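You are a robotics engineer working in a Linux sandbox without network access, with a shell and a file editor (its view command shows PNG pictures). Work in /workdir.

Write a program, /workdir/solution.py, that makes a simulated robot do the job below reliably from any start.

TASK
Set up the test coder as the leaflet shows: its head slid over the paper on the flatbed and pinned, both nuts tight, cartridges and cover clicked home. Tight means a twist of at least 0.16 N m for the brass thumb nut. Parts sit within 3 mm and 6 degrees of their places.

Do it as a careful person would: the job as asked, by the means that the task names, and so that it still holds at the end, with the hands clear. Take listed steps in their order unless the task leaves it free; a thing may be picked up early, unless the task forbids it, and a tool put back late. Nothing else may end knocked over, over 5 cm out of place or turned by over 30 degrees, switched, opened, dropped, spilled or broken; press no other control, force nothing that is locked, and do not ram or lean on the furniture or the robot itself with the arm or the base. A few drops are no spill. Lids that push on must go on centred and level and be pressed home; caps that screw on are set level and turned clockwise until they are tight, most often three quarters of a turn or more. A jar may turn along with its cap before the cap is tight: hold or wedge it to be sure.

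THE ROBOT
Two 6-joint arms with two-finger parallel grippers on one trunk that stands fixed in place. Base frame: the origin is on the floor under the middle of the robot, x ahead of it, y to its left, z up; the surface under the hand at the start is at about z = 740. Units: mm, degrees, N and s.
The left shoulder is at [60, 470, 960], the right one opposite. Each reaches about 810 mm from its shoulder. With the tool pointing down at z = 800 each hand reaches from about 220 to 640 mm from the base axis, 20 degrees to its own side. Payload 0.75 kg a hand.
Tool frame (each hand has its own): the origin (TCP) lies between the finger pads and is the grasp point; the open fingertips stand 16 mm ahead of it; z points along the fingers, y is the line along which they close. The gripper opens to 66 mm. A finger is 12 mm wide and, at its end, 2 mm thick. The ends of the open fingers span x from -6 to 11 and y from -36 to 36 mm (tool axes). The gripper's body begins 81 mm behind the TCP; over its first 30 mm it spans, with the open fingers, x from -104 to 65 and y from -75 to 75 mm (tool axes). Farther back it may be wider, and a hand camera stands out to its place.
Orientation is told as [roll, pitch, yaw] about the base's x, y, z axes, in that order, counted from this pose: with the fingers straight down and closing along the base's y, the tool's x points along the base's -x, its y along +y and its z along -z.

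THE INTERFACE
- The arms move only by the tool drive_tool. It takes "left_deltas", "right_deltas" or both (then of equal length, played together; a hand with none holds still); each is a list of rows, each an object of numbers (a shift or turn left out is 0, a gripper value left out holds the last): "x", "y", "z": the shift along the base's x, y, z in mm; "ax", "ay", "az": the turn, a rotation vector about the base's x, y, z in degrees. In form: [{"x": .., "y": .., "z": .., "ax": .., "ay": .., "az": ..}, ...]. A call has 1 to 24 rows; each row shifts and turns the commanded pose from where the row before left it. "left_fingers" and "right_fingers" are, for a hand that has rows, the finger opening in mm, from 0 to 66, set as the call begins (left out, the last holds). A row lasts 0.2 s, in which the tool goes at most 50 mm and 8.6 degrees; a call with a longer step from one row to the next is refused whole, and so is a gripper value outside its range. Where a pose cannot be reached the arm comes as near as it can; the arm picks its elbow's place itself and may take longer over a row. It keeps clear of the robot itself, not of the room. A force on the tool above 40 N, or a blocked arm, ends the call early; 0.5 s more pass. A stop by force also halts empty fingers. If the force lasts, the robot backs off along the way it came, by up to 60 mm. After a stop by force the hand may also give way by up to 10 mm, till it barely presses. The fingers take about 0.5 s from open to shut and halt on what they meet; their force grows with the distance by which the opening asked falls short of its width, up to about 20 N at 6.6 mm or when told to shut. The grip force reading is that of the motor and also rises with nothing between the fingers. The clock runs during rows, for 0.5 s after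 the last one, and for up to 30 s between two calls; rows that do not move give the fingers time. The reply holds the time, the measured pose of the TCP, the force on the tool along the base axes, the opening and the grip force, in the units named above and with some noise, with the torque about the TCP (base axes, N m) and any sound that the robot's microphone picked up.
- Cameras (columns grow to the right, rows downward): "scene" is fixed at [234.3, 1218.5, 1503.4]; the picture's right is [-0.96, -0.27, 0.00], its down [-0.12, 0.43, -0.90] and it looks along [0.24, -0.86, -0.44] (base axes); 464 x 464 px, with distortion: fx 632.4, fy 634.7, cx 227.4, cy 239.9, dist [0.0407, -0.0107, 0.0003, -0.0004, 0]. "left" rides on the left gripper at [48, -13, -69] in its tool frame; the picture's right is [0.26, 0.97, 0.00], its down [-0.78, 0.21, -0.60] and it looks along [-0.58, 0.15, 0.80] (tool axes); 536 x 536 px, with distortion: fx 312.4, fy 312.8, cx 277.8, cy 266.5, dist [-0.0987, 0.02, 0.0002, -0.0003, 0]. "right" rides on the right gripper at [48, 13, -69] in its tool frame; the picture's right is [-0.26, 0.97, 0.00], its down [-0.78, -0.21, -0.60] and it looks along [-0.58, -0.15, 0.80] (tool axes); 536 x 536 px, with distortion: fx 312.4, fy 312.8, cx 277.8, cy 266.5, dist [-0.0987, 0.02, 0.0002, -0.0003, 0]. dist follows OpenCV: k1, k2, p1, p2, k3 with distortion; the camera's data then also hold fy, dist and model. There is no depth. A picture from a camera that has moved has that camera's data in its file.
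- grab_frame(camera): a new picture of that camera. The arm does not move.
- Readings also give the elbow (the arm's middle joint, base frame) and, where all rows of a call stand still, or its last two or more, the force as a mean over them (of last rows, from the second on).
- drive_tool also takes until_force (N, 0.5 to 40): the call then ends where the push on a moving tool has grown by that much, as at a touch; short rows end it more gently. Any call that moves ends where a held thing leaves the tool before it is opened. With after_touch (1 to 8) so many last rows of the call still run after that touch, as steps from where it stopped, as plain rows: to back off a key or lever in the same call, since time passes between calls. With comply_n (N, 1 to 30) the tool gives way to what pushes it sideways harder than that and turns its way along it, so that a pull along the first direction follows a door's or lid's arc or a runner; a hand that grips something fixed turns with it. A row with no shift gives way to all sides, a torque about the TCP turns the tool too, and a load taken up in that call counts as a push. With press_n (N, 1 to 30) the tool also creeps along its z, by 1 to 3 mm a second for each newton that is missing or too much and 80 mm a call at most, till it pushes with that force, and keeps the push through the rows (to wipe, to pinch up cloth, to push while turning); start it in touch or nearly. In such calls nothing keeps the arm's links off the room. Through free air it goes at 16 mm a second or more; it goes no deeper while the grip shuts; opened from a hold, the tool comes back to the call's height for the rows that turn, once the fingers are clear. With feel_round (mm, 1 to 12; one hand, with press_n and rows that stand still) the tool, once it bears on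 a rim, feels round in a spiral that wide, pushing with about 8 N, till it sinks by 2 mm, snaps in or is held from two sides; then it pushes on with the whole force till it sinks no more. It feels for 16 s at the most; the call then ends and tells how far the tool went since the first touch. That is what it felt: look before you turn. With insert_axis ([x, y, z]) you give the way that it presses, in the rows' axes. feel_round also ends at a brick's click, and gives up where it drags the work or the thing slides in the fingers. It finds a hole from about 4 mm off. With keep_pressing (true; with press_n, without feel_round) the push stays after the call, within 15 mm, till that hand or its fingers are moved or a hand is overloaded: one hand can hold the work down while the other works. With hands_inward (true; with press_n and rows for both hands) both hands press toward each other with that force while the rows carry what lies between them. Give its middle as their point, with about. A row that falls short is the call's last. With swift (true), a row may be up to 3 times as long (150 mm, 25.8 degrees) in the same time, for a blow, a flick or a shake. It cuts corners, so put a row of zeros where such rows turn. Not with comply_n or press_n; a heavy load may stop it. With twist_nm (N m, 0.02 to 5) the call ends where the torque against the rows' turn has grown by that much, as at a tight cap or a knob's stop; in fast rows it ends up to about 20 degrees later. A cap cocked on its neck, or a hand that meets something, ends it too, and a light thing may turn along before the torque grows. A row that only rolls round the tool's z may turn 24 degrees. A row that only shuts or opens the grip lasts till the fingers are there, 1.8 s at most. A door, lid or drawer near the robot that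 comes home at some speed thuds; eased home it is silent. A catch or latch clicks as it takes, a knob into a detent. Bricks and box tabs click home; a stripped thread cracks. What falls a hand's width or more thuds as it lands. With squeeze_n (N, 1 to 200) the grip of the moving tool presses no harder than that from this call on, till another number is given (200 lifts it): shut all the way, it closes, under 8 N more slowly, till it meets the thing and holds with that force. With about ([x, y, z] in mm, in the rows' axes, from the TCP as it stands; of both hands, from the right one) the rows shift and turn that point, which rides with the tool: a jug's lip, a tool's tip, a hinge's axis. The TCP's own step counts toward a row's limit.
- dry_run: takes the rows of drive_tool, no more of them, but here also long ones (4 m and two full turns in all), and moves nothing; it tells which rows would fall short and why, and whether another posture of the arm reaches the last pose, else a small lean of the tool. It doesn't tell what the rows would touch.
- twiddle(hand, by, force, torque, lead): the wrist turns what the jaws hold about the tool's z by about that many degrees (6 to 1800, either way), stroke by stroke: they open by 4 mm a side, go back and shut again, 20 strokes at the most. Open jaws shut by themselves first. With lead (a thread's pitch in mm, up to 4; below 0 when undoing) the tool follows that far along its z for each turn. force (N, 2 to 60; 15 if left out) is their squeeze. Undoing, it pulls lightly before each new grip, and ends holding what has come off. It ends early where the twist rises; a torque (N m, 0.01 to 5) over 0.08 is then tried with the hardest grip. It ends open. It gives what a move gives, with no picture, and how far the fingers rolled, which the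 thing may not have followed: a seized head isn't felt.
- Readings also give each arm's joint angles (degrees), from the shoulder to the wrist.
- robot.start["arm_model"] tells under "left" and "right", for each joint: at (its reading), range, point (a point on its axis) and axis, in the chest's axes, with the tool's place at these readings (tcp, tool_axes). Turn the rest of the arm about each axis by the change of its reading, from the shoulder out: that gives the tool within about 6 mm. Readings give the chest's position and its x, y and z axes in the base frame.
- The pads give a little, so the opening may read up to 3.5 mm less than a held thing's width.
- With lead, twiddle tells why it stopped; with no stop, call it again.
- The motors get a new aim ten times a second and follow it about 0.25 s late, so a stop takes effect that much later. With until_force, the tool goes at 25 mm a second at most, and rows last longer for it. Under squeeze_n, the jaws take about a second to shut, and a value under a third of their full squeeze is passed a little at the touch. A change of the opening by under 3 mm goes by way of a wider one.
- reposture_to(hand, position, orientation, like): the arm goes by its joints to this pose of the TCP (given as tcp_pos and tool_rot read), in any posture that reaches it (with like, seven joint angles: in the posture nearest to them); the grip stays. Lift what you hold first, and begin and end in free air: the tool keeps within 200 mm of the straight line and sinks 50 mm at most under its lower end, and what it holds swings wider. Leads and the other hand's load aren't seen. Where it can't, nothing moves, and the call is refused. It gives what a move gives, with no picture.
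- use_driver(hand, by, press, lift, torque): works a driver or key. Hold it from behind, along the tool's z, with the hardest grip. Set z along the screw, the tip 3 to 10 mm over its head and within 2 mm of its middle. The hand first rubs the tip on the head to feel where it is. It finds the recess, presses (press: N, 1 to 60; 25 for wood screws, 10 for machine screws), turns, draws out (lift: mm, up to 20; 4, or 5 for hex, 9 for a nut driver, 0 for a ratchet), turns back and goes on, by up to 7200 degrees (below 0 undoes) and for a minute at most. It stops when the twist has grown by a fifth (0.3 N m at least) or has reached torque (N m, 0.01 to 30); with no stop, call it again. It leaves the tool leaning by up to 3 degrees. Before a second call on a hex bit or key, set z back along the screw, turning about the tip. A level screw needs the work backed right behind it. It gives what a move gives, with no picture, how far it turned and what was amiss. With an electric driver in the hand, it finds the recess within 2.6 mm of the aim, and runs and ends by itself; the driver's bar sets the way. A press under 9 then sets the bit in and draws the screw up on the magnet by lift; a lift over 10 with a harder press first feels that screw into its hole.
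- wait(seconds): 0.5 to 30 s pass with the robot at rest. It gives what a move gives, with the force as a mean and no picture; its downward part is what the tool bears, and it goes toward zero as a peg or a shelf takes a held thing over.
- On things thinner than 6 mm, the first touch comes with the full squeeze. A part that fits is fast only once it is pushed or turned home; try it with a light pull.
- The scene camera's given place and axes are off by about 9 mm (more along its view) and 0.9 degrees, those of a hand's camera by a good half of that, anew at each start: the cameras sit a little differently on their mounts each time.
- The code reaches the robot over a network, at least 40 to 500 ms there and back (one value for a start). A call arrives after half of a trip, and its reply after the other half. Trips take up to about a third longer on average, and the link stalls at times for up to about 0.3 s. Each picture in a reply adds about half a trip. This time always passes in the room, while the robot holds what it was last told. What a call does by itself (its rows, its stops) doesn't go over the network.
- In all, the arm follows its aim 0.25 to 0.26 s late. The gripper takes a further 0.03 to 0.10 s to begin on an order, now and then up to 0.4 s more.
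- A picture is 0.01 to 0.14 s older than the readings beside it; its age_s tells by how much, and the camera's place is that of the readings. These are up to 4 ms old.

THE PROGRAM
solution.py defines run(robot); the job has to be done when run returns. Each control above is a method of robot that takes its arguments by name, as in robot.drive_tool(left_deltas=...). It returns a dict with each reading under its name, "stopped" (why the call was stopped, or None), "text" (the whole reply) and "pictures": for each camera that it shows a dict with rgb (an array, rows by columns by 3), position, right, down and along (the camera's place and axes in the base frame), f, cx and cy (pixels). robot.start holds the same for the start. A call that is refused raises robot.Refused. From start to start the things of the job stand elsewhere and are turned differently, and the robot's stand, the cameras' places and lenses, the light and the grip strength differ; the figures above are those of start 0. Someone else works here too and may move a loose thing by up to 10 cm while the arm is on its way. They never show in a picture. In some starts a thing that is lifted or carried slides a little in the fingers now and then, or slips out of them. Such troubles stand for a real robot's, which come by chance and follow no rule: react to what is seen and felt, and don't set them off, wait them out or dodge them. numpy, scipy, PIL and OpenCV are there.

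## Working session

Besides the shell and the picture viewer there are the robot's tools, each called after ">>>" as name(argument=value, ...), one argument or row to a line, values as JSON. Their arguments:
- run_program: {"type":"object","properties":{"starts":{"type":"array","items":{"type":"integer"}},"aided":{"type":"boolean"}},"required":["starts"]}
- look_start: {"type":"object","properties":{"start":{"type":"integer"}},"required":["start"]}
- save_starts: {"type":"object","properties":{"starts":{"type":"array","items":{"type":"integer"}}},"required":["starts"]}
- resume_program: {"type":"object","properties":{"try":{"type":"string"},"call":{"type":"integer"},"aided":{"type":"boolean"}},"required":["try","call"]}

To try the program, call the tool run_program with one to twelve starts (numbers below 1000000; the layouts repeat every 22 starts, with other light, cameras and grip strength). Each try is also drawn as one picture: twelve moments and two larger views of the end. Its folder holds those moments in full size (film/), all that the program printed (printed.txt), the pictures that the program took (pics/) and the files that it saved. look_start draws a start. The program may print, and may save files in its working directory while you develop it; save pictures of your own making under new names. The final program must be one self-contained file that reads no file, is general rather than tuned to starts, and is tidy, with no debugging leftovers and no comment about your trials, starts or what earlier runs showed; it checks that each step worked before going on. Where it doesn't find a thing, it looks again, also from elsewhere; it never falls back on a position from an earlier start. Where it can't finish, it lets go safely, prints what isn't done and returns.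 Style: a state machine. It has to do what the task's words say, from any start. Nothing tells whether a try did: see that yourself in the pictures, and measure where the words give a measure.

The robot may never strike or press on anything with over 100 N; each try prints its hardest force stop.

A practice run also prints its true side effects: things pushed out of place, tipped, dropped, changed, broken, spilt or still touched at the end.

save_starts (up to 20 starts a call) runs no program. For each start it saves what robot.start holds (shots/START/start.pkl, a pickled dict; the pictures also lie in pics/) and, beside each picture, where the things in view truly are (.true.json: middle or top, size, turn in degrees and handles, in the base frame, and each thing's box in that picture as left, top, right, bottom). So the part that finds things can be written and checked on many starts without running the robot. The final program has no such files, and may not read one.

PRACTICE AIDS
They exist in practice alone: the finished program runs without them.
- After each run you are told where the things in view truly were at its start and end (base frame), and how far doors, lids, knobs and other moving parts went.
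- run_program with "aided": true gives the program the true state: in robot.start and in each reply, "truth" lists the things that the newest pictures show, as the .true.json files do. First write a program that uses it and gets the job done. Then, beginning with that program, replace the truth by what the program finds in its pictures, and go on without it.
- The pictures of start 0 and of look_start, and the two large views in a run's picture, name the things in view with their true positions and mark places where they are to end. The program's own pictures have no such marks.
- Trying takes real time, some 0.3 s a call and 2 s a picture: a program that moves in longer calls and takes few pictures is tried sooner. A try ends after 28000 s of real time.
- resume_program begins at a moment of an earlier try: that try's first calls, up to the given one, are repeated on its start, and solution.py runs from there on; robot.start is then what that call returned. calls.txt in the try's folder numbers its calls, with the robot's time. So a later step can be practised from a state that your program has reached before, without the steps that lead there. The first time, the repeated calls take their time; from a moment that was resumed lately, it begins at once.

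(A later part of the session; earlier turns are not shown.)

```bash
cd /workdir && cat src/p12_* src/p7_* src/p4_* src/p3_*
```

```text
from p11_handling import *  # local
# ---------------------------------------------------------------------------------------------
# The job, as a state machine. Each state is a method that returns the next state.
# ---------------------------------------------------------------------------------------------

REGRASP_COST = 3.0
SLIDE = "slide the head over the paper"
STEPS = GUIDE_SEATS + NUT_SEATS + [ROLLER_SEAT, SLIDE, PIN_SEAT] + BAY_SEATS + [COVER_SEAT, EYE_SEAT]
WITHIN_REACH = np.array([(170.0, 780.0), (-720.0, 740.0)])
HEAD_GRASPS = [grasp for grip in (((RAIL_X, 0, 116), EX, 40, 0.5), ((HOLDER_X, 31, 60), EX, 49), ((HOLDER_X, -31, 60), EX, 49),
                                  ((HOLDER_X, RING_Y, 60), EX, 29)) for grasp in grasps_round(*grip) if grasp.pose[2, 2] < -0.3]


class Job:
    def __init__(self, robot):
        self.robot, self.scene = robot, Scene()
        self.hands = [Handler(robot, name, self.scene) for name in ("left", "right")]
        self.hands[0].other, self.hands[1].other = self.hands[::-1]
        self.steps = list(STEPS)
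        self.hand, self.move, self.is_direct = None, None, False
        self.lost_at = None
        self.troubles = 0

    def run(self):
        state = self.survey
        while state is not None:
            say('STATE', state.__name__, 'cpu %.0f' % time.process_time())  # dev
            try:
                state = state()
            except Trouble as trouble:
                say('TROUBLE', trouble)  # dev
                state = self.after(trouble)

    def after(self, trouble):
        self.troubles += 1
        if isinstance(trouble, Missing):
            self.scene.parts.remove(trouble.part)
            self.lost_at = trouble.place
        if self.troubles > 4:
            print("Not done:", trouble)
            return None
        return self.recover

    def recover(self):
        for hand in self.hands:
            if hand.part is not None:
                self.hand = hand
                hand.withdraw()
                return self.carry
        return self.choose

    def cells(self, area, pitch):
        cells = grid(*(np.arange(low, high + 1, pitch) for low, high in area), [12])
        return cells + np.outer(ground(cells), EZ)

    def survey(self):
        scene, left = self.scene, self.hands[0]
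        views = {hand: [hand.view_of(self.robot.start["pictures"][hand.name])] for hand in self.hands}
        for hand in self.hands:
            hand.find_own_mount(views[hand])
        if not left.find_coder(views[left][0]):
            for posture in left.outlooks(330)[::7]:
                left.travel(posture, OPEN)
                if left.find_coder(left.snap()):
                    break
            else:
                raise Trouble("the coder is not to be seen")
        scene.is_found = True
        left.other.calibration.place(left.calibration.base)
        area = WITHIN_REACH + left.calibration.base[:2, 3:]
        cells = self.cells(area + ((70, -40), (80, -60)), 33)
        need = np.full(len(cells), 2.0)
        for hand in self.hands:
            for view in itertools.islice(hand.look_round(cells, need), 6):
                views[hand].append(view)
                if scene.leaflet is None and len(views[hand]) > 3:
                    leaflet, match = find_leaflet(views[hand], scene.coder())
                    scene.leaflet = leaflet if match > 0.6 else None
            hand.set_fingers(24)
            views[hand].append(hand.look())
            hand.find_own_mount(views[hand])
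            for view in views[hand]:
                view.pose = hand.calibration.tool(view.q) @ hand.calibration.mount
            hand.table_tone[:] = table_tone(views[hand], cells - 11 * EZ, scene.coder().solids + scene.solids())
        views = views[left] + views[left.other]
        scene.table = table_extent(views, scene, area)
        scene.parts.append(Part(ROLLER, ROLLER_IN_RACK))
        find_parts(views, scene, scene.table)
        say('table', scene.table.ravel(), 'leaflet', None if scene.leaflet is None else to_vector(scene.leaflet), [(p.kind.name, p.middle) for p in scene.parts])  # dev
        return self.choose

    def loose(self, kind):
        return [part for part in self.scene.parts if part.kind is kind and part.seat is None]

    def choose(self):
        if not self.steps:
            return self.finish
        if self.steps[0] is SLIDE:
            return self.slide
        return self.fetch if self.loose(self.steps[0].kind) and self.lost_at is None else self.search

    def search(self):
        """Looks for a missing part: where it was lost first, then all over the table."""
        scene, count = self.scene, len(self.scene.parts)
        areas = [(scene.table, 33, 300)]
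        if self.lost_at is not None:
            near = np.clip(self.lost_at[:2, None] + (-140, 140), scene.table[:, :1], scene.table[:, 1:])
            areas.insert(0, (near, 16, 220))
        self.lost_at = None
        for area, pitch, height in areas:
            cells, views = self.cells(area, pitch), []
            need = np.full(len(cells), 2.0)
            for hand in sorted(self.hands, key=lambda each: each.side * apply(inverse(each.calibration.base), cells).mean(0)[1]):
                for view in itertools.islice(hand.look_round(cells, need, height), 6):
                    views.append(view)
                    find_parts(views[-3:], scene, area)
                    if len(scene.parts) > count and (self.steps[0] is SLIDE or self.loose(self.steps[0].kind)):
                        say('found', [(p.kind.name, p.middle) for p in scene.parts[count:]])  # dev
                        return self.choose
        raise Trouble("a part is not to be found")

    def ways_to_seat(self, obstacles):
        seat = self.steps[0]
        moves = [seat_moves(hand, obstacles, self.scene.place_of(seat), seat, seat.kind.grasps) for hand in self.hands]
        return [move for each in moves for move in each if move.cost < np.inf]

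    def ways_to_take(self, part):
        """The best move to take a part with, its cost up to the seat, and whether it leads straight there."""
        obstacles = self.scene.obstacles(part)
        onward = self.ways_to_seat(obstacles)
        if not onward:
            raise Trouble("no way to fit the " + part.kind.name)
        then = {(way.hand, way.grasp): way.cost for way in onward}
        for skews in ([(0, 0, 0)], SKEWS):
            moves = [move for hand in self.hands
                     for move in pick_moves(hand, obstacles, part.kind, part.pose, part.kind.grasps, skews) if move.cost < np.inf]
            if moves:
                break
        options = [(move.cost + then.get((move.hand, move.grasp), np.inf), True, move) for move in moves]
        detour = REGRASP_COST * (1 + part.restings)
        if min(options, key=lambda option: option[0], default=[0])[0] > cheapest(onward).cost + cheapest(moves).cost + detour:
            relay = Relay(self.scene, obstacles, part.kind, onward)
            for move in sorted(moves, key=lambda move: move.cost)[:70]:
                if move.cost + detour + relay.then.min() < min(option[0] for option in options):
                    options.append((move.cost + detour + relay.estimate(move.hand, move.grasp), False, move))
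        return min(options, key=lambda option: option[0], default=(np.inf, False, NO_MOVE))

    def fetch(self):
        (cost, self.is_direct, move), part = min(((self.ways_to_take(part), part) for part in self.loose(self.steps[0].kind)),
                                                 key=lambda option: option[0][0])
        if cost == np.inf or part.restings > 4:
            self.steps.pop(0)  # dev
            raise Trouble("no way to take the " + part.kind.name)
        self.hand = move.hand
        say('FETCH', part.kind.name, move.hand.name, 'cost %.1f %.1f' % (cost, move.cost), 'direct' if self.is_direct else 'staged', 'width', move.grasp.width, 'lean %.0f' % angle_between(move.tool[:3, 2], -EZ), part.middle)  # dev
        return self.carry if move.hand.pick(part, move) else self.fetch

    def carry(self):
        hand, seat, scene = self.hand, self.steps[0], self.scene
        obstacles = scene.obstacles()
        if self.is_direct:
            (self.move,) = seat_moves(hand, obstacles, scene.place_of(seat), seat, [hand.grasp()])
            if self.move.cost < np.inf:
                return self.fit
        self.move = Relay(scene, obstacles, seat.kind, self.ways_to_seat(obstacles)).best_move(hand, hand.grasp())
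        if self.move.cost == np.inf:
            raise Trouble("nowhere to set the " + seat.kind.name + " down")
        return self.rest

    def rest(self):
        say('REST cost %.1f' % self.move.cost, to_vector(self.move.place), 'lean %.0f' % angle_between(self.move.tool[:3, 2], -EZ))  # dev
        self.hand.set_down(self.move)
        return self.choose

    def fit(self):
        say('FIT', self.steps[0].kind.name, 'cost %.1f' % self.move.cost, 'lean %.0f' % angle_between(self.move.tool[:3, 2], -EZ), 'q', self.hand.joints(self.move.tool))  # dev
        part = self.hand.part
        self.hand.fit(self.steps[0], self.move)
        part.seat = self.steps.pop(0)
        self.troubles = 0
        return self.choose

    def slide(self):
        scene, start = self.scene, self.scene.head_y
        if abs(start) < 1.0:
            self.steps.pop(0)
            return self.choose
        for share in (1, 0.6, 0.35):
            target, options = start * (1 - share), []
            for hand in self.hands:
                costs = 0
                for scene.head_y in (target, (start + target) / 2, start):
                    tools = pose((0, scene.head_y, 0)) @ np.array([grasp.pose for grasp in HEAD_GRASPS])
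                    obstacles = scene.obstacles()
                    costs = costs + np.concatenate([way_costs(hand, obstacles, tools[k:k + 1], grasp.width + 12, HOVER * EZ)
                                                    for k, grasp in enumerate(HEAD_GRASPS)])
                options += [Move(cost / 3 + grasp.cost, hand, tool, HOVER * EZ, grasp.width + 12, grasp)
                            for cost, tool, grasp in zip(costs, tools, HEAD_GRASPS)]
            move = cheapest(options)
            if move.cost < (7 if share == 1 else np.inf):
                say('SLIDE', move.hand.name, 'cost %.1f' % move.cost, 'to', target, 'width', move.grasp.width, 'lean %.0f' % angle_between(move.tool[:3, 2], -EZ))  # dev
                move.hand.slide_head(move, target)
                self.slides = getattr(self, 'slides', 0) + 1  # dev
                if self.slides > 3: return None  # dev
                return self.choose
        raise Trouble("no way to grip the head")

    def finish(self):
        for hand in self.hands:
            hand.park()
        return None


def run(robot):
    Job(robot).run()
from p6_sight import *  # local
# ---------------------------------------------------------------------------------------------
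# The loose parts. A part's frame has its origin under its middle and z up, as it ends.
# ---------------------------------------------------------------------------------------------

KEYS = {"green": (-0.65, 0.75, -0.1), "yellow": (0.45, 0.35, -0.8), "orange": (0.75, -0.05, -0.7),
        "red": (0.8, -0.4, -0.4), "blue": (-0.6, -0.2, 0.8), "dark": (0, 0, 0)}


class Grasp:
    """A tool pose in a part's frame, with the part's width between the fingers."""

    def __init__(self, T, width, cost=0.0):
        self.pose, self.width, self.cost = T, width, cost


def grasps_round(point, axis, width, cost=0.0, pinch=PINCH):
    """The grasps that pinch at the point along the axis, from every side."""
    grasps = []
    for lean, y in itertools.product(np.arange(-180, 180, 7.5), (axis, -axis)):
        z = turn(lean * axis) @ (EY if axis is EZ else -EZ)
        R = np.c_[np.cross(y, z), y, z]
        grasps.append(Grasp(pose(point - R @ pinch, R), width, cost))
    return grasps


class Kind:
    """What is known of a sort of part.

    `grips` lists places to pinch it: the point, the closing axis, the width there and a cost.
    `twins` are the turns about its axis that leave it the same, `stances` the ways it can rest.
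    """

    def __init__(self, name, colour, shape, grips, twins, stances):
        self.name, self.colour, self.shape = name, colour, shape
        self.grasps = [grasp for grip in grips for grasp in grasps_round(*grip)]
        self.twins = np.array(twins)
        self.is_round = len(twins) > 2
        self.level_grip = 0.14 if self.is_round else 0.7
        self.points = np.vstack(shape.corners)
        self.middle = (self.points.min(0) + self.points.max(0)) / 2
        self.height = self.points[:, 2].max()
        self.radius = np.linalg.norm(self.points - self.middle, axis=1).max()
        self.insides = [c.mean(0) + 0.7 * ((c[:, None] + c).reshape(-1, 3)[::1 + len(c) // 4] / 2 - c.mean(0))
                        for c in shape.corners[:2]]
        self.skin = shape.edges[::max(1, len(shape.edges) // 60), Shape.PLACE]
        self.stances = [self.resting(turn(stance)) for stance in stances]

    def resting(self, R):
        middle = R @ self.middle
        return pose((-middle[0], -middle[1], -(self.points @ R.T)[:, 2].min()), R)


ROUND = [spin(a) for a in range(0, 360, 15)]
EITHER_WAY = [spin(0), spin(180)]


def guide_kind():
    s = Shape(2.0).box(-27.9, 27.9, -10.9, 10.9, 0, 16, key=KEYS["green"])
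    s.hole(-16, 0, 3.4, 16).hole(16, 0, 3.4, 16)
    grips = [((0, 0, 9.5), EY, 22), ((0, 0, 12.5), EY, 22, 1.5), ((0, 0, 9.5), EX, 56, 1.5), ((0, 0, 8), EZ, 16, 1)]
    grips += [((x, 0, 11), EY, 22, 2.5) for x in (-18, 18)]
    return Kind("paper guide", "green", s, grips, EITHER_WAY, [(0, 0, 0), (90, 0, 0)])


def nut_kind():
    s = Shape(1.5).cylinder(0, 0, 12.8, 6, 17.3).hole(0, 0, 3.1, 17.3).cylinder(0, 0, 7, 0, 6, weight=0.3, head=0)
    grips = [((0, 0, z), EY, 26, cost, PINCH * EZ) for z, cost in ((12, 0), (14, 1.5))]
    return Kind("thumb nut", "yellow", s, grips, ROUND, [(0, 0, 0), (180, 0, 0), (90, 0, 0)])


def roller_kind():
    axle = shifted(ALONG_Y, (0, 0, 11))
    s = Shape(2.0).cylinder(0, 0, 11, -49, 49, frame=axle)
    s.cylinder(0, 0, 4, 49, 60.5, frame=axle, foot=0).cylinder(0, 0, 4, -60.5, -49, frame=axle, head=0)
    return Kind("roller", "dark", s, [((0, 0, 10), EX, 22)], EITHER_WAY, [(0, 0, 0)])


def pin_kind():
    s = Shape(1.5).cylinder(0, 0, 9.9, 28, 49.3, key=KEYS["orange"]).cylinder(0, 0, 4, 6, 28, foot=0, head=0)
    s.cylinder(0, 0, 2.5, 0, 6, weight=0.5, head=0)
    return Kind("lock pin", "orange", s, [((0, 0, 38.5), EY, 20), ((0, 0, 44), EY, 20, 2)], ROUND, [(0, 90, 0), (180, 0, 0)])


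def eye_kind():
    s = Shape(1.5).cylinder(0, 0, 11.9, 24, 47, key=KEYS["yellow"]).cylinder(0, 0, 9, 0, 24, head=0, foot=0.3)
    s.cylinder(0, 0, 5, 47, 49, weight=0.5, foot=0.5)
    return Kind("photo eye", "yellow", s, [((0, 0, 36), EY, 24), ((0, 0, 41), EY, 24, 1)], ROUND, [(0, 0, 0), (0, 90, 0), (180, 0, 0)])


def cartridge_kind(name, colour):
    s = Shape(2.0).box(-19.8, 19.8, -9.9, 9.9, 0, 60, key=KEYS[colour])
    for side in EITHER_WAY:
        s.patch(rectangle(-16.2, 16.2, 16.7, 44.9), 9.9, BRIGHT, frame=side @ ALONG_Y)
    grips = [((0, 0, z), axis, width, cost) for z, cost in ((46, 0), (54, 1.5)) for axis, width in ((EX, 40), (EY, 20))]
    grips += [((x, 0, 53), EY, 20, 3) for x in (-12, 12)]
    return Kind(name + " cartridge", colour, s, grips, EITHER_WAY, [(0, 0, 0), (90, 0, 0), (0, 90, 0), (180, 0, 0)])


def cover_kind():
    profile = [(-24.4, 0), (24.4, 0), (24.4, 50.2), (-5.7, 50.2), (-24.4, 33.5)]
    s = Shape(2.0).prism(profile, -38.4, 38.4, frame=ALONG_Y)
    s.patch(rectangle(-34.4, 34.4, 21.5, 27.2), 24.4, BRIGHT, 1.5, frame=FACING_ROBOT)
    grips = [((0, 0, 22), EX, 49), ((0, 0, 28), EX, 49, 0.7)] + [((0, y, 27), EX, 49, 3) for y in (-24, 24)]
    return Kind("cover", "dark", s, grips, [spin(0)],
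                [(0, 0, 0), (0, 90, 0), (0, -90, 0), (90, 0, 0), (-90, 0, 0), (180, 0, 0)])


GUIDE, NUT, ROLLER, PIN, EYE, COVER = guide_kind(), nut_kind(), roller_kind(), pin_kind(), eye_kind(), cover_kind()
BLACK, BLUE, RED = cartridge_kind("black", "dark"), cartridge_kind("blue", "blue"), cartridge_kind("red", "red")
STOCK = {GUIDE: 2, NUT: 2, ROLLER: 1, PIN: 1, BLACK: 1, BLUE: 1, RED: 1, COVER: 1, EYE: 1}


class Part:
    """A part that has been found. While a hand holds it, `pose` is in that hand's tool frame."""

    def __init__(self, kind, T):
        self.kind, self.pose = kind, T
        self.holder = None
        self.seat = None
        self.restings = 0

    @property
    def shape(self):
        return self.kind.shape.at(self.pose)

    @property
    def middle(self):
        return apply(self.pose, self.kind.middle)


class Seat:
    """Where a part of some kind is to end, and how far above that it first meets the coder."""

    def __init__(self, kind, place, lead):
        self.kind, self.pose, self.lead = kind, pose(place), lead
        self.is_on_head = place[0] > 0


GUIDE_SEATS = [Seat(GUIDE, ((STUD_X + DOWEL_X) / 2, y, BED), STUD_TOP - BED) for y in (STUD_Y, -STUD_Y)]
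NUT_SEATS = [Seat(NUT, (STUD_X, y, BED + 16), STUD_TOP - BED - 16) for y in (STUD_Y, -STUD_Y)]
ROLLER_SEAT = Seat(ROLLER, (FORK_X, 0, BED), FORK_TOP - BED - 7)
PIN_SEAT = Seat(PIN, (RAIL_X, 0, CARRIAGE_TOP - 27), 27)
BAY_SEATS = [Seat(kind, (HOLDER_X, y, BAY_FLOOR), HOLDER_TOP - BAY_FLOOR)
             for kind, y in ((BLACK, BAY_PITCH), (BLUE, 0), (RED, -BAY_PITCH))]
COVER_SEAT = Seat(COVER, (HOLDER_X, 0, HOLDER_TOP), BAY_FLOOR + 60 - HOLDER_TOP)
EYE_SEAT = Seat(EYE, (HOLDER_X, RING_Y, RING_TOP - 22), 22)
ROLLER_IN_RACK = pose((61.5, RACK_Y, 9))
from p3_gripper import *  # local
# ---------------------------------------------------------------------------------------------
# The coder. Its frame has the origin on the table, under the paper's middle line, with x away
# from the robot. All planning is done in this frame.
# ---------------------------------------------------------------------------------------------

BED = 22.9
STUD_X, DOWEL_X, STUD_Y, STUD_TOP = -54.6, -22.6, 61.1, 47.0
FORK_X, FORK_TOP = -96.7, 44.6
RAIL_X, CARRIAGE_TOP = 114.8, 121.7
HOLDER_X, HOLDER_TOP, BAY_FLOOR, BAY_PITCH = 34.4, 68.6, 33.0, 24.05
RING_Y, RING_TOP = 57.15, 64.1
RACK_X, RACK_Y, RACK_TOP = 120.4, -250.2, 14.6
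HEAD_PARKED = 145.3

ALONG_Y = pose(R=turn((90, 0, 0)))
FACING_ROBOT = pose(R=np.array([[0, 0, -1], [-1, 0, 0], [0, 1, 0]]))


def ground(X):
    """The height of what a part would rest on at these places: the flatbed or the table."""
    return BED * ((X[..., 0] > -115) & (X[..., 0] < 132) & (X[..., 1] > -129) & (X[..., 1] < 230))


def on_rack(X):
    return (np.abs(X[..., 0] - 90) < 52) & (np.abs(X[..., 1] - RACK_Y) < 76)


def coder_frame():
    """The flatbed with its paper, studs, forks and rail, and the rack beside it."""
    s = Shape(4.0)
    s.box(-114.8, 132, -129, 229.6, 0, 22, weight=0.2, crease=0, head=0)
    s.patch(rectangle(-110.9, 94.1, 49.2, 222.3), BED, weight=0.6, sides=(1, 2, 3))
    s.patch(rectangle(-110.9, 94.1, -122.3, -49.2), BED, weight=0.6, sides=(0, 1, 3))
    s.patch(rectangle(-113.4, 130, -49.2, 49.2), BED, (0.7, 0.6, -0.3), sides=(0, 2))
    for k in range(5):
        x = -110.8 + 52.1 * k
        s.patch(rectangle(x, x + 46, -43.4, 43.4), BED, (-0.3, -0.1, 0.95), 1.2, None if k < 4 else (3,))
    for side in (1, -1):
        s.cylinder(STUD_X, side * STUD_Y, 2.9, BED, STUD_TOP, weight=0.5, crease=0, head=0)
        s.cylinder(DOWEL_X, side * STUD_Y, 2.9, BED, 34, weight=0.5, crease=0, head=0)
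        s.box(FORK_X - 10.9, FORK_X + 10.9, *sorted((side * 61.55, side * 65.05)), BED, 38.5, crease=0.3)
        for way in (1, -1):
            prong = np.array([(4.6, BED), (10.9, BED), (10.9, FORK_TOP), (7.2, FORK_TOP), (4.6, 40.9)])
            s.prism((prong * (way, 1) + (FORK_X, 0))[::way], *sorted((side * 53.27, side * 61.05)),
                    crease=0.3, frame=ALONG_Y)
            s.box(*sorted((61.5 + way * 5.3, 61.5 + way * 11.8)), *sorted((RACK_Y + side * 52, RACK_Y + side * 60)),
                  1, 22.6, weight=0.5, crease=0.3, foot=0)
    s.cylinder(152, 43, 22, -57, 57, weight=0, frame=ALONG_Y)
    s.box(100.4, 128.7, 216.8, 228.1, 22, 116.5, weight=0.6, crease=0.2, foot=0)
    s.box(100.4, 128.7, -127.6, -116.6, 22, 116.5, weight=0.6, crease=0.2, foot=0)
    s.box(104.6, 125, -120, 220, 79.3, 110.4).hole(RAIL_X, 0, 4.46, 110.4)
    s.box(101.3, 139.4, RACK_Y - 75, RACK_Y + 75, 0, RACK_TOP, foot=0)
    s.hole(RACK_X, RACK_Y + 40, 4.55, RACK_TOP).hole(RACK_X, RACK_Y - 40, 9.4, RACK_TOP)
    s.patch(rectangle(39.4, 101.3, RACK_Y - 75, RACK_Y + 75), 1, DARK, 0.5, (0, 2, 3))
    return s


def coder_head():
    """The carriage with the cartridge holder and the ring, standing over the paper."""
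    s = Shape(3.0)
    s.box(94.6, 134.8, -31.7, 31.7, 113, CARRIAGE_TOP, foot=0).hole(RAIL_X, 0, 4.46, CARRIAGE_TOP)
    s.box(94.6, 103.5, -31.7, 31.7, 44, 114, weight=0.6, crease=0.3, head=0)
    s.box(126, 134.8, -31.7, 31.7, 70, 114, weight=0)
    s.box(57, 96, -19.8, 19.8, 48, 63.8, weight=0.5, crease=0.3, foot=0)
    s.box(10.05, 58.75, -38.4, 38.4, BAY_FLOOR, HOLDER_TOP, foot=0.3)
    for y in (-BAY_PITCH, 0, BAY_PITCH):
        s.patch(rectangle(HOLDER_X - 20.55, HOLDER_X + 20.55, y - 10.47, y + 10.47), HOLDER_TOP, DARK)
        s.patch(rectangle(y - 10.75, y + 10.75, 52, 67.3), -10.05, BRIGHT, 0.6, (1, 2, 3), FACING_ROBOT)
    s.cylinder(HOLDER_X, RING_Y, 14.55, 51.4, RING_TOP, weight=0.6, crease=0.4, foot=0.3)
    return s.hole(HOLDER_X, RING_Y, 9.36, RING_TOP, 0.8)
from p2_vision import *  # local
# ---------------------------------------------------------------------------------------------
# The gripper, in its tool frame.
# ---------------------------------------------------------------------------------------------

OPEN = 66.0
TIP = np.array([2.5, 0.0, 16.0])
PINCH = np.array([2.5, 0.0, 10.0])

# Sections through a finger: z, the span in x, and the span in y beyond half the opening.
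FINGER_SECTIONS = ((16.0, -2.0, 7.5, 0.0, 2.0), (-5.0, -9.7, 13.0, 2.1, 12.0), (-32.0, -19.5, 18.5, 4.8, 23.0),
                   (-48.0, -25.5, 28.5, 6.0, 26.0), (-68.0, -26.0, 24.0, 6.0, 27.0))
# Boxes round the rest of the hand: the spans in x, y and z.
HAND_BOXES = ((-27, 22, -76, 76, -104, -77), (36, 66, -22, 22, -94, -68), (-115, -27, -26, 26, -142, -95),
              (-40, 25, -28, 28, -225, -104))


def finger_solids(opening):
    fingers = Shape()
    for side in (1, -1):
        rings = [[(x, side * (opening / 2 + y), z) for x in (x0, x1) for y in (y0, y1)]
                 for z, x0, x1, y0, y1 in FINGER_SECTIONS]
        fingers.hull(rings[0] + rings[1] + rings[2]).hull(rings[2] + rings[3] + rings[4])
    return fingers


def finger_edges(opening):
    """The outline of the fingers as their own camera sees it."""
    fingers = Shape(1.5)
    for side in (1, -1):
        def at(x, y, z):
            return np.array([x, side * (opening / 2 + y), z + 0.6])

        for a, b, out, weight in ((at(-2.46, 0.17, 13.56), at(-21.97, 5.62, -40), (-1, -side / 2, 0), 1),
                                  (at(-0.91, 0.01, 15.25), at(5.1, 0.1, 15.45), (0, -side, 0.3), 2),
                                  (at(7.96, 2.45, 14.27), at(15.95, 19.6, -25), (1, 0, 1), 1)):
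            facing = unit((48, 0, -69) - a)
            fingers.line(a, b, facing, facing, out, DARK, weight, weight, np.eye(4))
    return fingers


def find_mount(views, nominal):
    """The camera's pose in the tool frame, from where its pictures show the fingers."""
    views = [view.seen_from(nominal) for view in views]
    for view in views:
        view.blind = np.zeros_like(view.blind)
    shapes = [finger_edges(view.opening) for view in views]
    shifts = grid(*[np.arange(-13, 13.1, 1.0)] * 3)
    merit = np.zeros(len(shifts))
    for view, shape in zip(views, shapes):
        trace = Trace(view, shape)
        grey = cv2.GaussianBlur(np.log(view.tones).mean(2), (0, 0), 2.5)
        rise = np.dstack([cv2.Sobel(grey, cv2.CV_32F, *order) / 8 for order in ((1, 0), (0, 1))])
        pixels = view.project(trace.places[::5] + shifts[:, None])
        strength = (view.sample(rise, pixels) * trace.across[::5]).sum(2)
        merit += np.clip(strength, -0.05, 0.05) @ trace.weight[::5]
    frame = pose(nominal[:3, 3])
    fit = fit_shape(views, shapes, pose(shifts[merit.argmax()]), (5, 5, 5, 0.4, 0.4, 0.4), (8, 6, 4, 3, 2, 2),
                    frame, prior=np.eye(4))
    return inverse(fit.pose) @ nominal, fit.share
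```

```bash
cd /workdir && cat src/p8_* dev/rec.py dev/x_servo.py
```

```text
from p7_parts import *  # local
# ---------------------------------------------------------------------------------------------
# The scene, free space and the choice of grasps.
# ---------------------------------------------------------------------------------------------

HOVER, LET_GO = 45.0, 9.0
SPARE_OPENINGS = ((20, 0), (10, 1.0))
SKEWS = [(a, 0, b) for a in (0, 12, -12, 24, -24, 34, -34) for b in (0, 14, -14) if a or b]
FINGER_ROOM, BODY_ROOM, ARM_ROOM, FAR = 1.5, 4.0, 42.0, 30.0


@functools.lru_cache(64)
def hand_points(opening):
    """Points over the hand in its tool frame, and the room that each needs."""
    sections = np.array(FINGER_SECTIONS)[::-1]
    fingers = []
    for z in (16, 11, 5, -2, -10, -19, -28, -38, -48, -58, -68):
        x0, x1, y0, y1 = (np.interp(z, sections[:, 0], sections[:, k]) for k in range(1, 5))
        ring = [(x, y) for x in np.linspace(x0, x1, 3 if z > -15 else 4) for y in (y0, y1)]
        fingers += [(x, side * (opening / 2 + y), z) for x, y in ring for side in (1, -1)]
    body = []
    for box in HAND_BOXES:
        spans = np.reshape(box, (3, 2))
        points = grid(*(np.linspace(a, b, int((b - a) / 24) + 2) for a, b in spans))
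        body += list(points[(points[:, :, None] == spans).any((1, 2))])
    return np.array(fingers + body), np.r_[[FINGER_ROOM] * len(fingers), [BODY_ROOM] * len(body)]


class Obstacles:
    """Convex solids on the table."""

    def __init__(self, shapes):
        self.solids = [planes for shape in shapes for planes in shape.solids]
        self.boxes = [(c.min(0), c.max(0)) for shape in shapes for c in shape.corners]

    def gaps(self, X, cap=FAR):
        """How far each point lies from the solids and the table, up to the cap."""
        flat = X.reshape(-1, 3)
        gaps = np.minimum(flat[:, 2], cap)
        x, y, z = flat.T.copy()
        low, high = flat.min(0) - cap, flat.max(0) + cap
        for planes, (a, b) in zip(self.solids, self.boxes):
            if (a < high).all() and (b > low).all():
                near = np.flatnonzero((z < b[2] + cap) & (x > a[0] - cap) & (x < b[0] + cap)
                                      & (y > a[1] - cap) & (y < b[1] + cap))
                gaps[near] = np.minimum(gaps[near], (flat[near] @ planes[:, :3].T + planes[:, 3]).max(1))
        return gaps.reshape(X.shape[:-1])

    def room(self, arm, q, opening, load=None):
        """The least spare room round the arm at each of the joint vectors q."""
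        points, needs = hand_points(round(opening))
        if load is not None:
            points, needs = np.vstack([points, load]), np.r_[needs, np.zeros(len(load))]
        chain = arm.calibration.chain(q)
        tools = arm.calibration.base @ chain.tool
        hand = self.gaps(points @ np.swapaxes(tools[:, :3, :3], 1, 2) + tools[:, None, :3, 3]) - needs
        forearm = apply(arm.calibration.base, np.linspace(chain.elbow, chain.wrist, 7, axis=1))
        return np.minimum(hand.min(1), self.gaps(forearm, ARM_ROOM + FAR).min(1) - ARM_ROOM)


class Scene:
    """What is known of the table, in the coder's frame."""

    def __init__(self):
        self.frame, self.head = coder_frame(), coder_head()
        self.head_y = HEAD_PARKED
        self.is_found = False
        self.leaflet = None
        self.table = None
        self.parts = []

    def placed_head(self):
        return self.head.at(pose((0, self.head_y, 0)))

    def coder(self):
        return self.frame + self.placed_head()

    def place_of(self, seat):
        return shifted(seat.pose, self.head_y * seat.is_on_head * EY)

    def standing(self, but=None):
        """The shapes of all things on the table other than the coder."""
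        shapes = [part.shape for part in self.parts if part.holder is None and part is not but]
        return shapes + ([] if self.leaflet is None else [LEAFLET.at(self.leaflet)])

    def solids(self, but=None):
        return [planes for shape in self.standing(but) for planes in shape.solids]

    def obstacles(self, but=None):
        return Obstacles([self.coder()] + self.standing(but))


def within_range(q):
    with np.errstate(invalid="ignore"):
        return ((q > JOINT_LOW) & (q < JOINT_HIGH)).all(-1)


def strain(q):
    """A cost for postures near full stretch, a straight wrist or a joint's end."""
    return ((np.maximum(0, 48 - q[:, 2]) / 14) ** 2 + (np.maximum(0, 30 - q[:, 4]) / 10) ** 2
            + (np.maximum(0, q[:, 4] - 114) / 8) ** 2 + (np.maximum(0, np.abs(q[:, 5]) - 155) / 12) ** 2)


def raised(T, height):
    T = T.copy()
    T[..., 2, 3] += height
    return T


def reach_costs(arm, tools):
    """What it costs the arm to stand at each tool pose; infinite where it cannot."""
    q = arm.calibration.joints(tools)
    lean = np.arccos(np.clip(-tools[:, 2, 2], -1, 1)) / RAD
    return np.where(within_range(q) & (lean < 80), (lean / 30) ** 2 + strain(q), np.inf)


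def way_costs(arm, obstacles, tools, opening, ways, load=None):
    """What it costs to come to each tool pose from the end of its way; infinite where it is barred."""
    stops = np.array([tools] * 3)
    stops[..., :3, 3] += np.multiply.outer((0, 0.45, 1), np.broadcast_to(ways, (len(tools), 3)))
    costs = np.maximum(reach_costs(arm, stops[0]), reach_costs(arm, stops[2]))
    q = arm.calibration.joints(stops)
    index = np.flatnonzero(np.isfinite(costs) & (np.ptp(q[:, :, 3:], axis=0).max(1) < 60))
    room = np.full(len(index), FAR)
    for postures in q:
        if len(index):
            room = np.minimum(room, obstacles.room(arm, postures[index], opening, load))
            index, room = index[room > 0], room[room > 0]
    result = np.full(len(tools), np.inf)
    result[index] = costs[index] + 2 * np.exp(-room / 2) + 0.3 * np.exp(-room / 10)
    return result


class Move:
    """A tool pose at which a hand takes or leaves a part, and the way from there to free air."""

    def __init__(self, cost, hand=None, tool=None, way=None, opening=None, grasp=None, place=None):
        self.cost, self.hand, self.tool, self.way = cost, hand, tool, way
        self.opening, self.grasp, self.place = opening, grasp, place


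NO_MOVE = Move(np.inf)


def cheapest(moves):
    return min(moves, key=lambda move: move.cost, default=NO_MOVE)


def pick_moves(hand, obstacles, kind, T, grasps, skews=((0, 0, 0),)):
    """For each grasp, the best way to take a part that lies at T.

    A skew turns the tool away from the grasp; the part then turns into it as the fingers shut.
    """
    best = [NO_MOVE] * len(grasps)
    places = T @ kind.twins
    aligned = places @ np.array([grasp.pose for grasp in grasps])[:, None]
    widths = np.array([grasp.width for grasp in grasps])
    for skew in skews:
        tools = aligned @ pose(PINCH, turn(skew)) @ pose(-PINCH)
        usable = (np.abs(aligned[..., 2, 1]) < kind.level_grip) & (tools[..., 2, 2] < -0.2)
        skewed = np.linalg.norm(skew) * RAD
        for width, (spare, price), upward in itertools.product(set(widths), SPARE_OPENINGS, (False, True)):
            opening = width / np.cos(skewed) + spare + 20 * np.sin(skewed)
            least = price + (skewed / 0.25) ** 2 + 0.2 * upward + 2 * max(0, opening - spare + 12 - OPEN) / 6
            wanting = np.array([move.cost > least + grasp.cost + 1.0 for move, grasp in zip(best, grasps)])
            rows, columns = np.nonzero(usable & (wanting & (widths == width))[:, None])
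            if len(rows) and opening - spare + 6 < OPEN and not (upward and skew[0]):
                chosen = tools[rows, columns]
                ways = HOVER * (np.tile(EZ, (len(rows), 1)) if upward else -chosen[:, :3, 2])
                costs = least + way_costs(hand, obstacles, chosen, min(opening, OPEN), ways)
                for k in np.flatnonzero(np.isfinite(costs)):
                    grasp = grasps[rows[k]]
                    if costs[k] + grasp.cost < best[rows[k]].cost:
                        best[rows[k]] = Move(costs[k] + grasp.cost, hand, chosen[k], ways[k], min(opening, OPEN), grasp,
                                             places[columns[k]])
    return best


def place_moves(hand, obstacles, places, grasps, lead):
    """For each grasp, the best way to set a part down at one of the places, from straight above."""
    best = [NO_MOVE] * len(grasps)
    tools = places @ np.array([grasp.pose for grasp in grasps])[:, None]
    widths = np.array([grasp.width for grasp in grasps])
    way = (lead + 15) * EZ
    for width in set(widths):
        rows, columns = np.nonzero((tools[..., 2, 2] < -0.2) & (widths == width)[:, None])
        costs = way_costs(hand, obstacles, tools[rows, columns], width + LET_GO, way) if len(rows) else []
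        for k in np.flatnonzero(np.isfinite(costs)):
            if costs[k] < best[rows[k]].cost:
                best[rows[k]] = Move(costs[k], hand, tools[rows[k], columns[k]], way, width + LET_GO, grasps[rows[k]],
                                     places[columns[k]])
    return best


def seat_moves(hand, obstacles, place, seat, grasps):
    """For each grasp, the best way to seat a part; a nut must be held along its axis to be turned."""
    moves = place_moves(hand, obstacles, place @ seat.kind.twins, grasps, seat.lead)
    return [NO_MOVE if seat.kind is NUT and grasp.pose[2, 2] > -0.997 else move for grasp, move in zip(grasps, moves)]


def free_spots(scene, obstacles, radius):
    """Places on the table or the flatbed with that much room round them."""
    spots = grid(*(np.arange(low + radius + 25, high - radius - 25, 26) for low, high in scene.table), [0])
    spots[:, 2] = ground(spots)
    ring = np.vstack([np.c_[circle(0, 0, r, 10), np.zeros(10)] for r in (radius / 2, radius)])
    X = spots[:, None] + ring
    spots = spots[((ground(X) == spots[:, 2:]) & ~on_rack(X)).all(1)]
    columns = spots[:, None] + np.vstack([ring + z * EZ for z in (12, 35, 60)])
    return spots[obstacles.gaps(columns, 12).min(1) > 10]


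class Relay:
    """Places to set a part down so that it can be taken anew for one of the `onward` ways to seat it.

    Where no such way can follow, a place counts by how near to upright the part rests there.
    """

    DEAD_END = 20.0

    def __init__(self, scene, obstacles, kind, onward):
        self.kind, self.obstacles = kind, obstacles
        self.onward = sorted(onward, key=lambda way: way.cost + way.grasp.cost)[:60]
        spots = free_spots(scene, obstacles, kind.radius)
        from_robot = np.linalg.norm(apply(inverse(onward[0].hand.calibration.base), spots)[:, :2], axis=1)
        self.spots = spots[np.argsort(from_robot)[:160]]
        self.stances = [spin(heading) @ stance for stance in kind.stances
                        for heading in range(0, 360 // len(kind.twins) if abs(stance[2, 2]) > 0.9 else 360, 20)]
        then = np.full((len(self.stances), len(self.spots)), self.DEAD_END)
        for way in self.onward:
            then = np.minimum(then, self.reach(way.hand, way.grasp) + way.cost + way.grasp.cost)
        askew = np.array([1 - stance[2, 2] for stance in self.stances])
        self.extra = 2 * askew[:, None] * (kind is not PIN) + (np.abs(self.spots[:, 1]) < 50 + kind.radius)
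        self.then = then

    def turns(self, stance, grasp):
        """The twins of a stance in which the part can be held with this grasp."""
        places = stance @ self.kind.twins
        tools = places @ grasp.pose
        return places[(np.abs(tools[:, 2, 1]) < self.kind.level_grip) & (tools[:, 2, 2] < -0.25)]

    def reach(self, hand, grasp, wanted=True):
        """For each stance and spot, what it costs the hand to hold the part there."""
        costs = np.full((len(self.stances), len(self.spots)), np.inf)
        for row, stance, columns in zip(costs, self.stances, np.broadcast_to(wanted, costs.shape)):
            tools = self.turns(stance, grasp) @ grasp.pose
            if len(tools) and columns.any():
                tools = np.repeat(tools[None], columns.sum(), 0)
                tools[..., :3, 3] += self.spots[columns, None]
                row[columns] = reach_costs(hand, tools.reshape(-1, 4, 4)).reshape(columns.sum(), -1).min(1)
        return costs

    def estimate(self, hand, grasp):
        hopeful = self.then + self.extra < self.then.min() + 5
        return min((self.reach(hand, grasp, hopeful) + self.then + self.extra).min(), self.DEAD_END)

    def best_move(self, hand, grasp):
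        costs = self.reach(hand, grasp) + self.then + self.extra
        best, tried = NO_MOVE, 0
        for row, column in zip(*np.unravel_index(np.argsort(costs, axis=None)[:300], costs.shape)):
            if costs[row, column] >= best.cost - 0.7 or tried > (12 if best.cost < self.DEAD_END else 50):
                break
            places = pose(self.spots[column]) @ self.turns(self.stances[row], grasp)
            (move,) = place_moves(hand, self.obstacles, places, [grasp], 15)
            if move.cost < np.inf:
                tried += 1
                then = [self.DEAD_END]
                for taker in (hand, hand.other):
                    ways = [way for way in self.onward if way.hand is taker]
                    if ways:
                        picks = pick_moves(taker, self.obstacles, self.kind, move.place, [way.grasp for way in ways])
                        then += [pick.cost + way.cost for pick, way in zip(picks, ways)]
                move.cost += min(then) + self.extra[row, column]
                best = cheapest([best, move])
        return best
from p12_job import *  # local
# ---- development wrapper (not part of the final program) ----
import pickle, time, traceback
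np.set_printoptions(precision=1,suppress=True,linewidth=200)
class Recorder:
    def __init__(s,robot):
        s._r=robot; s.start=robot.start; s.Refused=robot.Refused; s.log=[('start',{},s._strip(robot.start),0)]; s.notes=[]; s.t0=time.time(); s.views=[]; s.last=robot.start
    def _strip(s,r):
        r=dict(r); r['pictures']={c:{k:v for k,v in p.items() if k!='rgb'} for c,p in r.get('pictures',{}).items()}; return r
    def __getattr__(s,name):
        def call(**k):
            r=getattr(s._r,name)(**k); s.log.append((name,k,s._strip(r),time.time()-s.t0)); s.last=r
            odd=[l for l in r.get('text','').split('\n') if not l.startswith(('left','right','chest','time_s','stops so far'))] if name=='drive_tool' else None
            if odd: say('    REPLY',odd)
            return r
        return call
    def flush(s,keep=0):
        while len(s.views)>keep:
            c,h,v,m,q,x=s.views.pop(0)
            s.done.append(dict(call=c,hand=h,pose=v.pose,opening=v.opening,mount=m,q=q,table_tone=v.table_tone,**{a:getattr(v,a,None) for a in('share','expected','held_fit','target')},**x))
    done=[]
    def save(s):
        s.flush(); pickle.dump((s.log,s.notes,s.done),open('log.pkl','wb'))
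REC=None
def say(*a):
    with open('say.txt','a') as f: print('[%d]'%(len(REC.log)-1),*a,file=f)
_view_of=Hand.view_of
def view_of(s,picture):
    v=_view_of(s,picture)
    p=s.part; REC.flush(24)
    REC.views.append((len(REC.log)-1 if picture is not REC.start['pictures'].get(s.name) else 0,s.name,v,s.calibration.mount,s.q,dict(head_y=s.scene.head_y,held=None if p is None else (p.kind.name,p.pose),parts=[(x.kind.name,x.pose,x.seat is not None) for x in s.scene.parts if x.holder is None],leaflet=s.scene.leaflet)))
    return v
Hand.view_of=view_of
def main(robot): Job(robot).run()
def run(robot):
    global REC
    REC=Recorder(robot)
    try: main(REC)
    except Exception: traceback.print_exc(file=__import__('sys').stdout); say('CRASH',traceback.format_exc())
    finally: REC.save(); print('calls',len(REC.log),'pics',len(REC.done),'real',round(time.time()-REC.t0),'cpu',round(time.process_time()))
def main(robot):
    np.set_printoptions(precision=2,suppress=True,linewidth=200,floatmode='fixed',sign=' ')
    arm=Arm(robot,'left'); rng=np.random.default_rng(1)
    arm.calibration.place(np.eye(4))
    arm.swing([solve(pose((430,60,930),turn((0,0,-20))@FINGERS_DOWN),-1)])
    a0=solve(arm.aim,-1); say(a0)
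    W=np.array([1,0,0,1,1,1.]); ALL=np.ones(6); B=2*PLAY+0.6; A=2*PLAY+0.5
    ramp=lambda b,n:[-b,-b]+[-b*(1-k/n) for k in range(1,n+1)]
    dith=lambda a,n,m:[a*(1-k/n)*(-1)**(k//m) for k in range(n)]+[0*a]
    M={'step all':(ALL,ramp(B,1)),'ramp4 all':(ALL,ramp(B,4)),'step w':(W,ramp(B*W,1)),'ramp4 w':(W,ramp(B*W,4)),'ramp10 w':(W,ramp(B*W,10)),
       'dither all':(ALL,dith(A,12,1)),'dither2 all':(ALL,dith(A,20,2)),'dither20 all':(ALL,dith(A,20,1)),'dither w':(W,dith(A*W,12,1)),'big all':(ALL,ramp(2.5*ALL,3)),'big slow':(ALL,ramp(2.5*ALL,10))}
    for name,(mask,offs) in M.items():
        P=[];Q=[]
        for i in range(9):
            pre=rng.uniform(-1,1,6)*mask*(PLAY+.4)
            arm.send(list(Chain(a0+np.array([pre,pre]+offs+[offs[-1]]),-1).tool))
            P.append(arm.reply['left_tcp_pos']); Q.append(a0-arm.q+Chain(arm.q,-1).sag())
        P,Q=np.array(P)[1:],np.array(Q)[1:]
        say('%-12s'%name,'tcp sd',P.std(0),'slack',Q.mean(0),'sd',Q.std(0))
```

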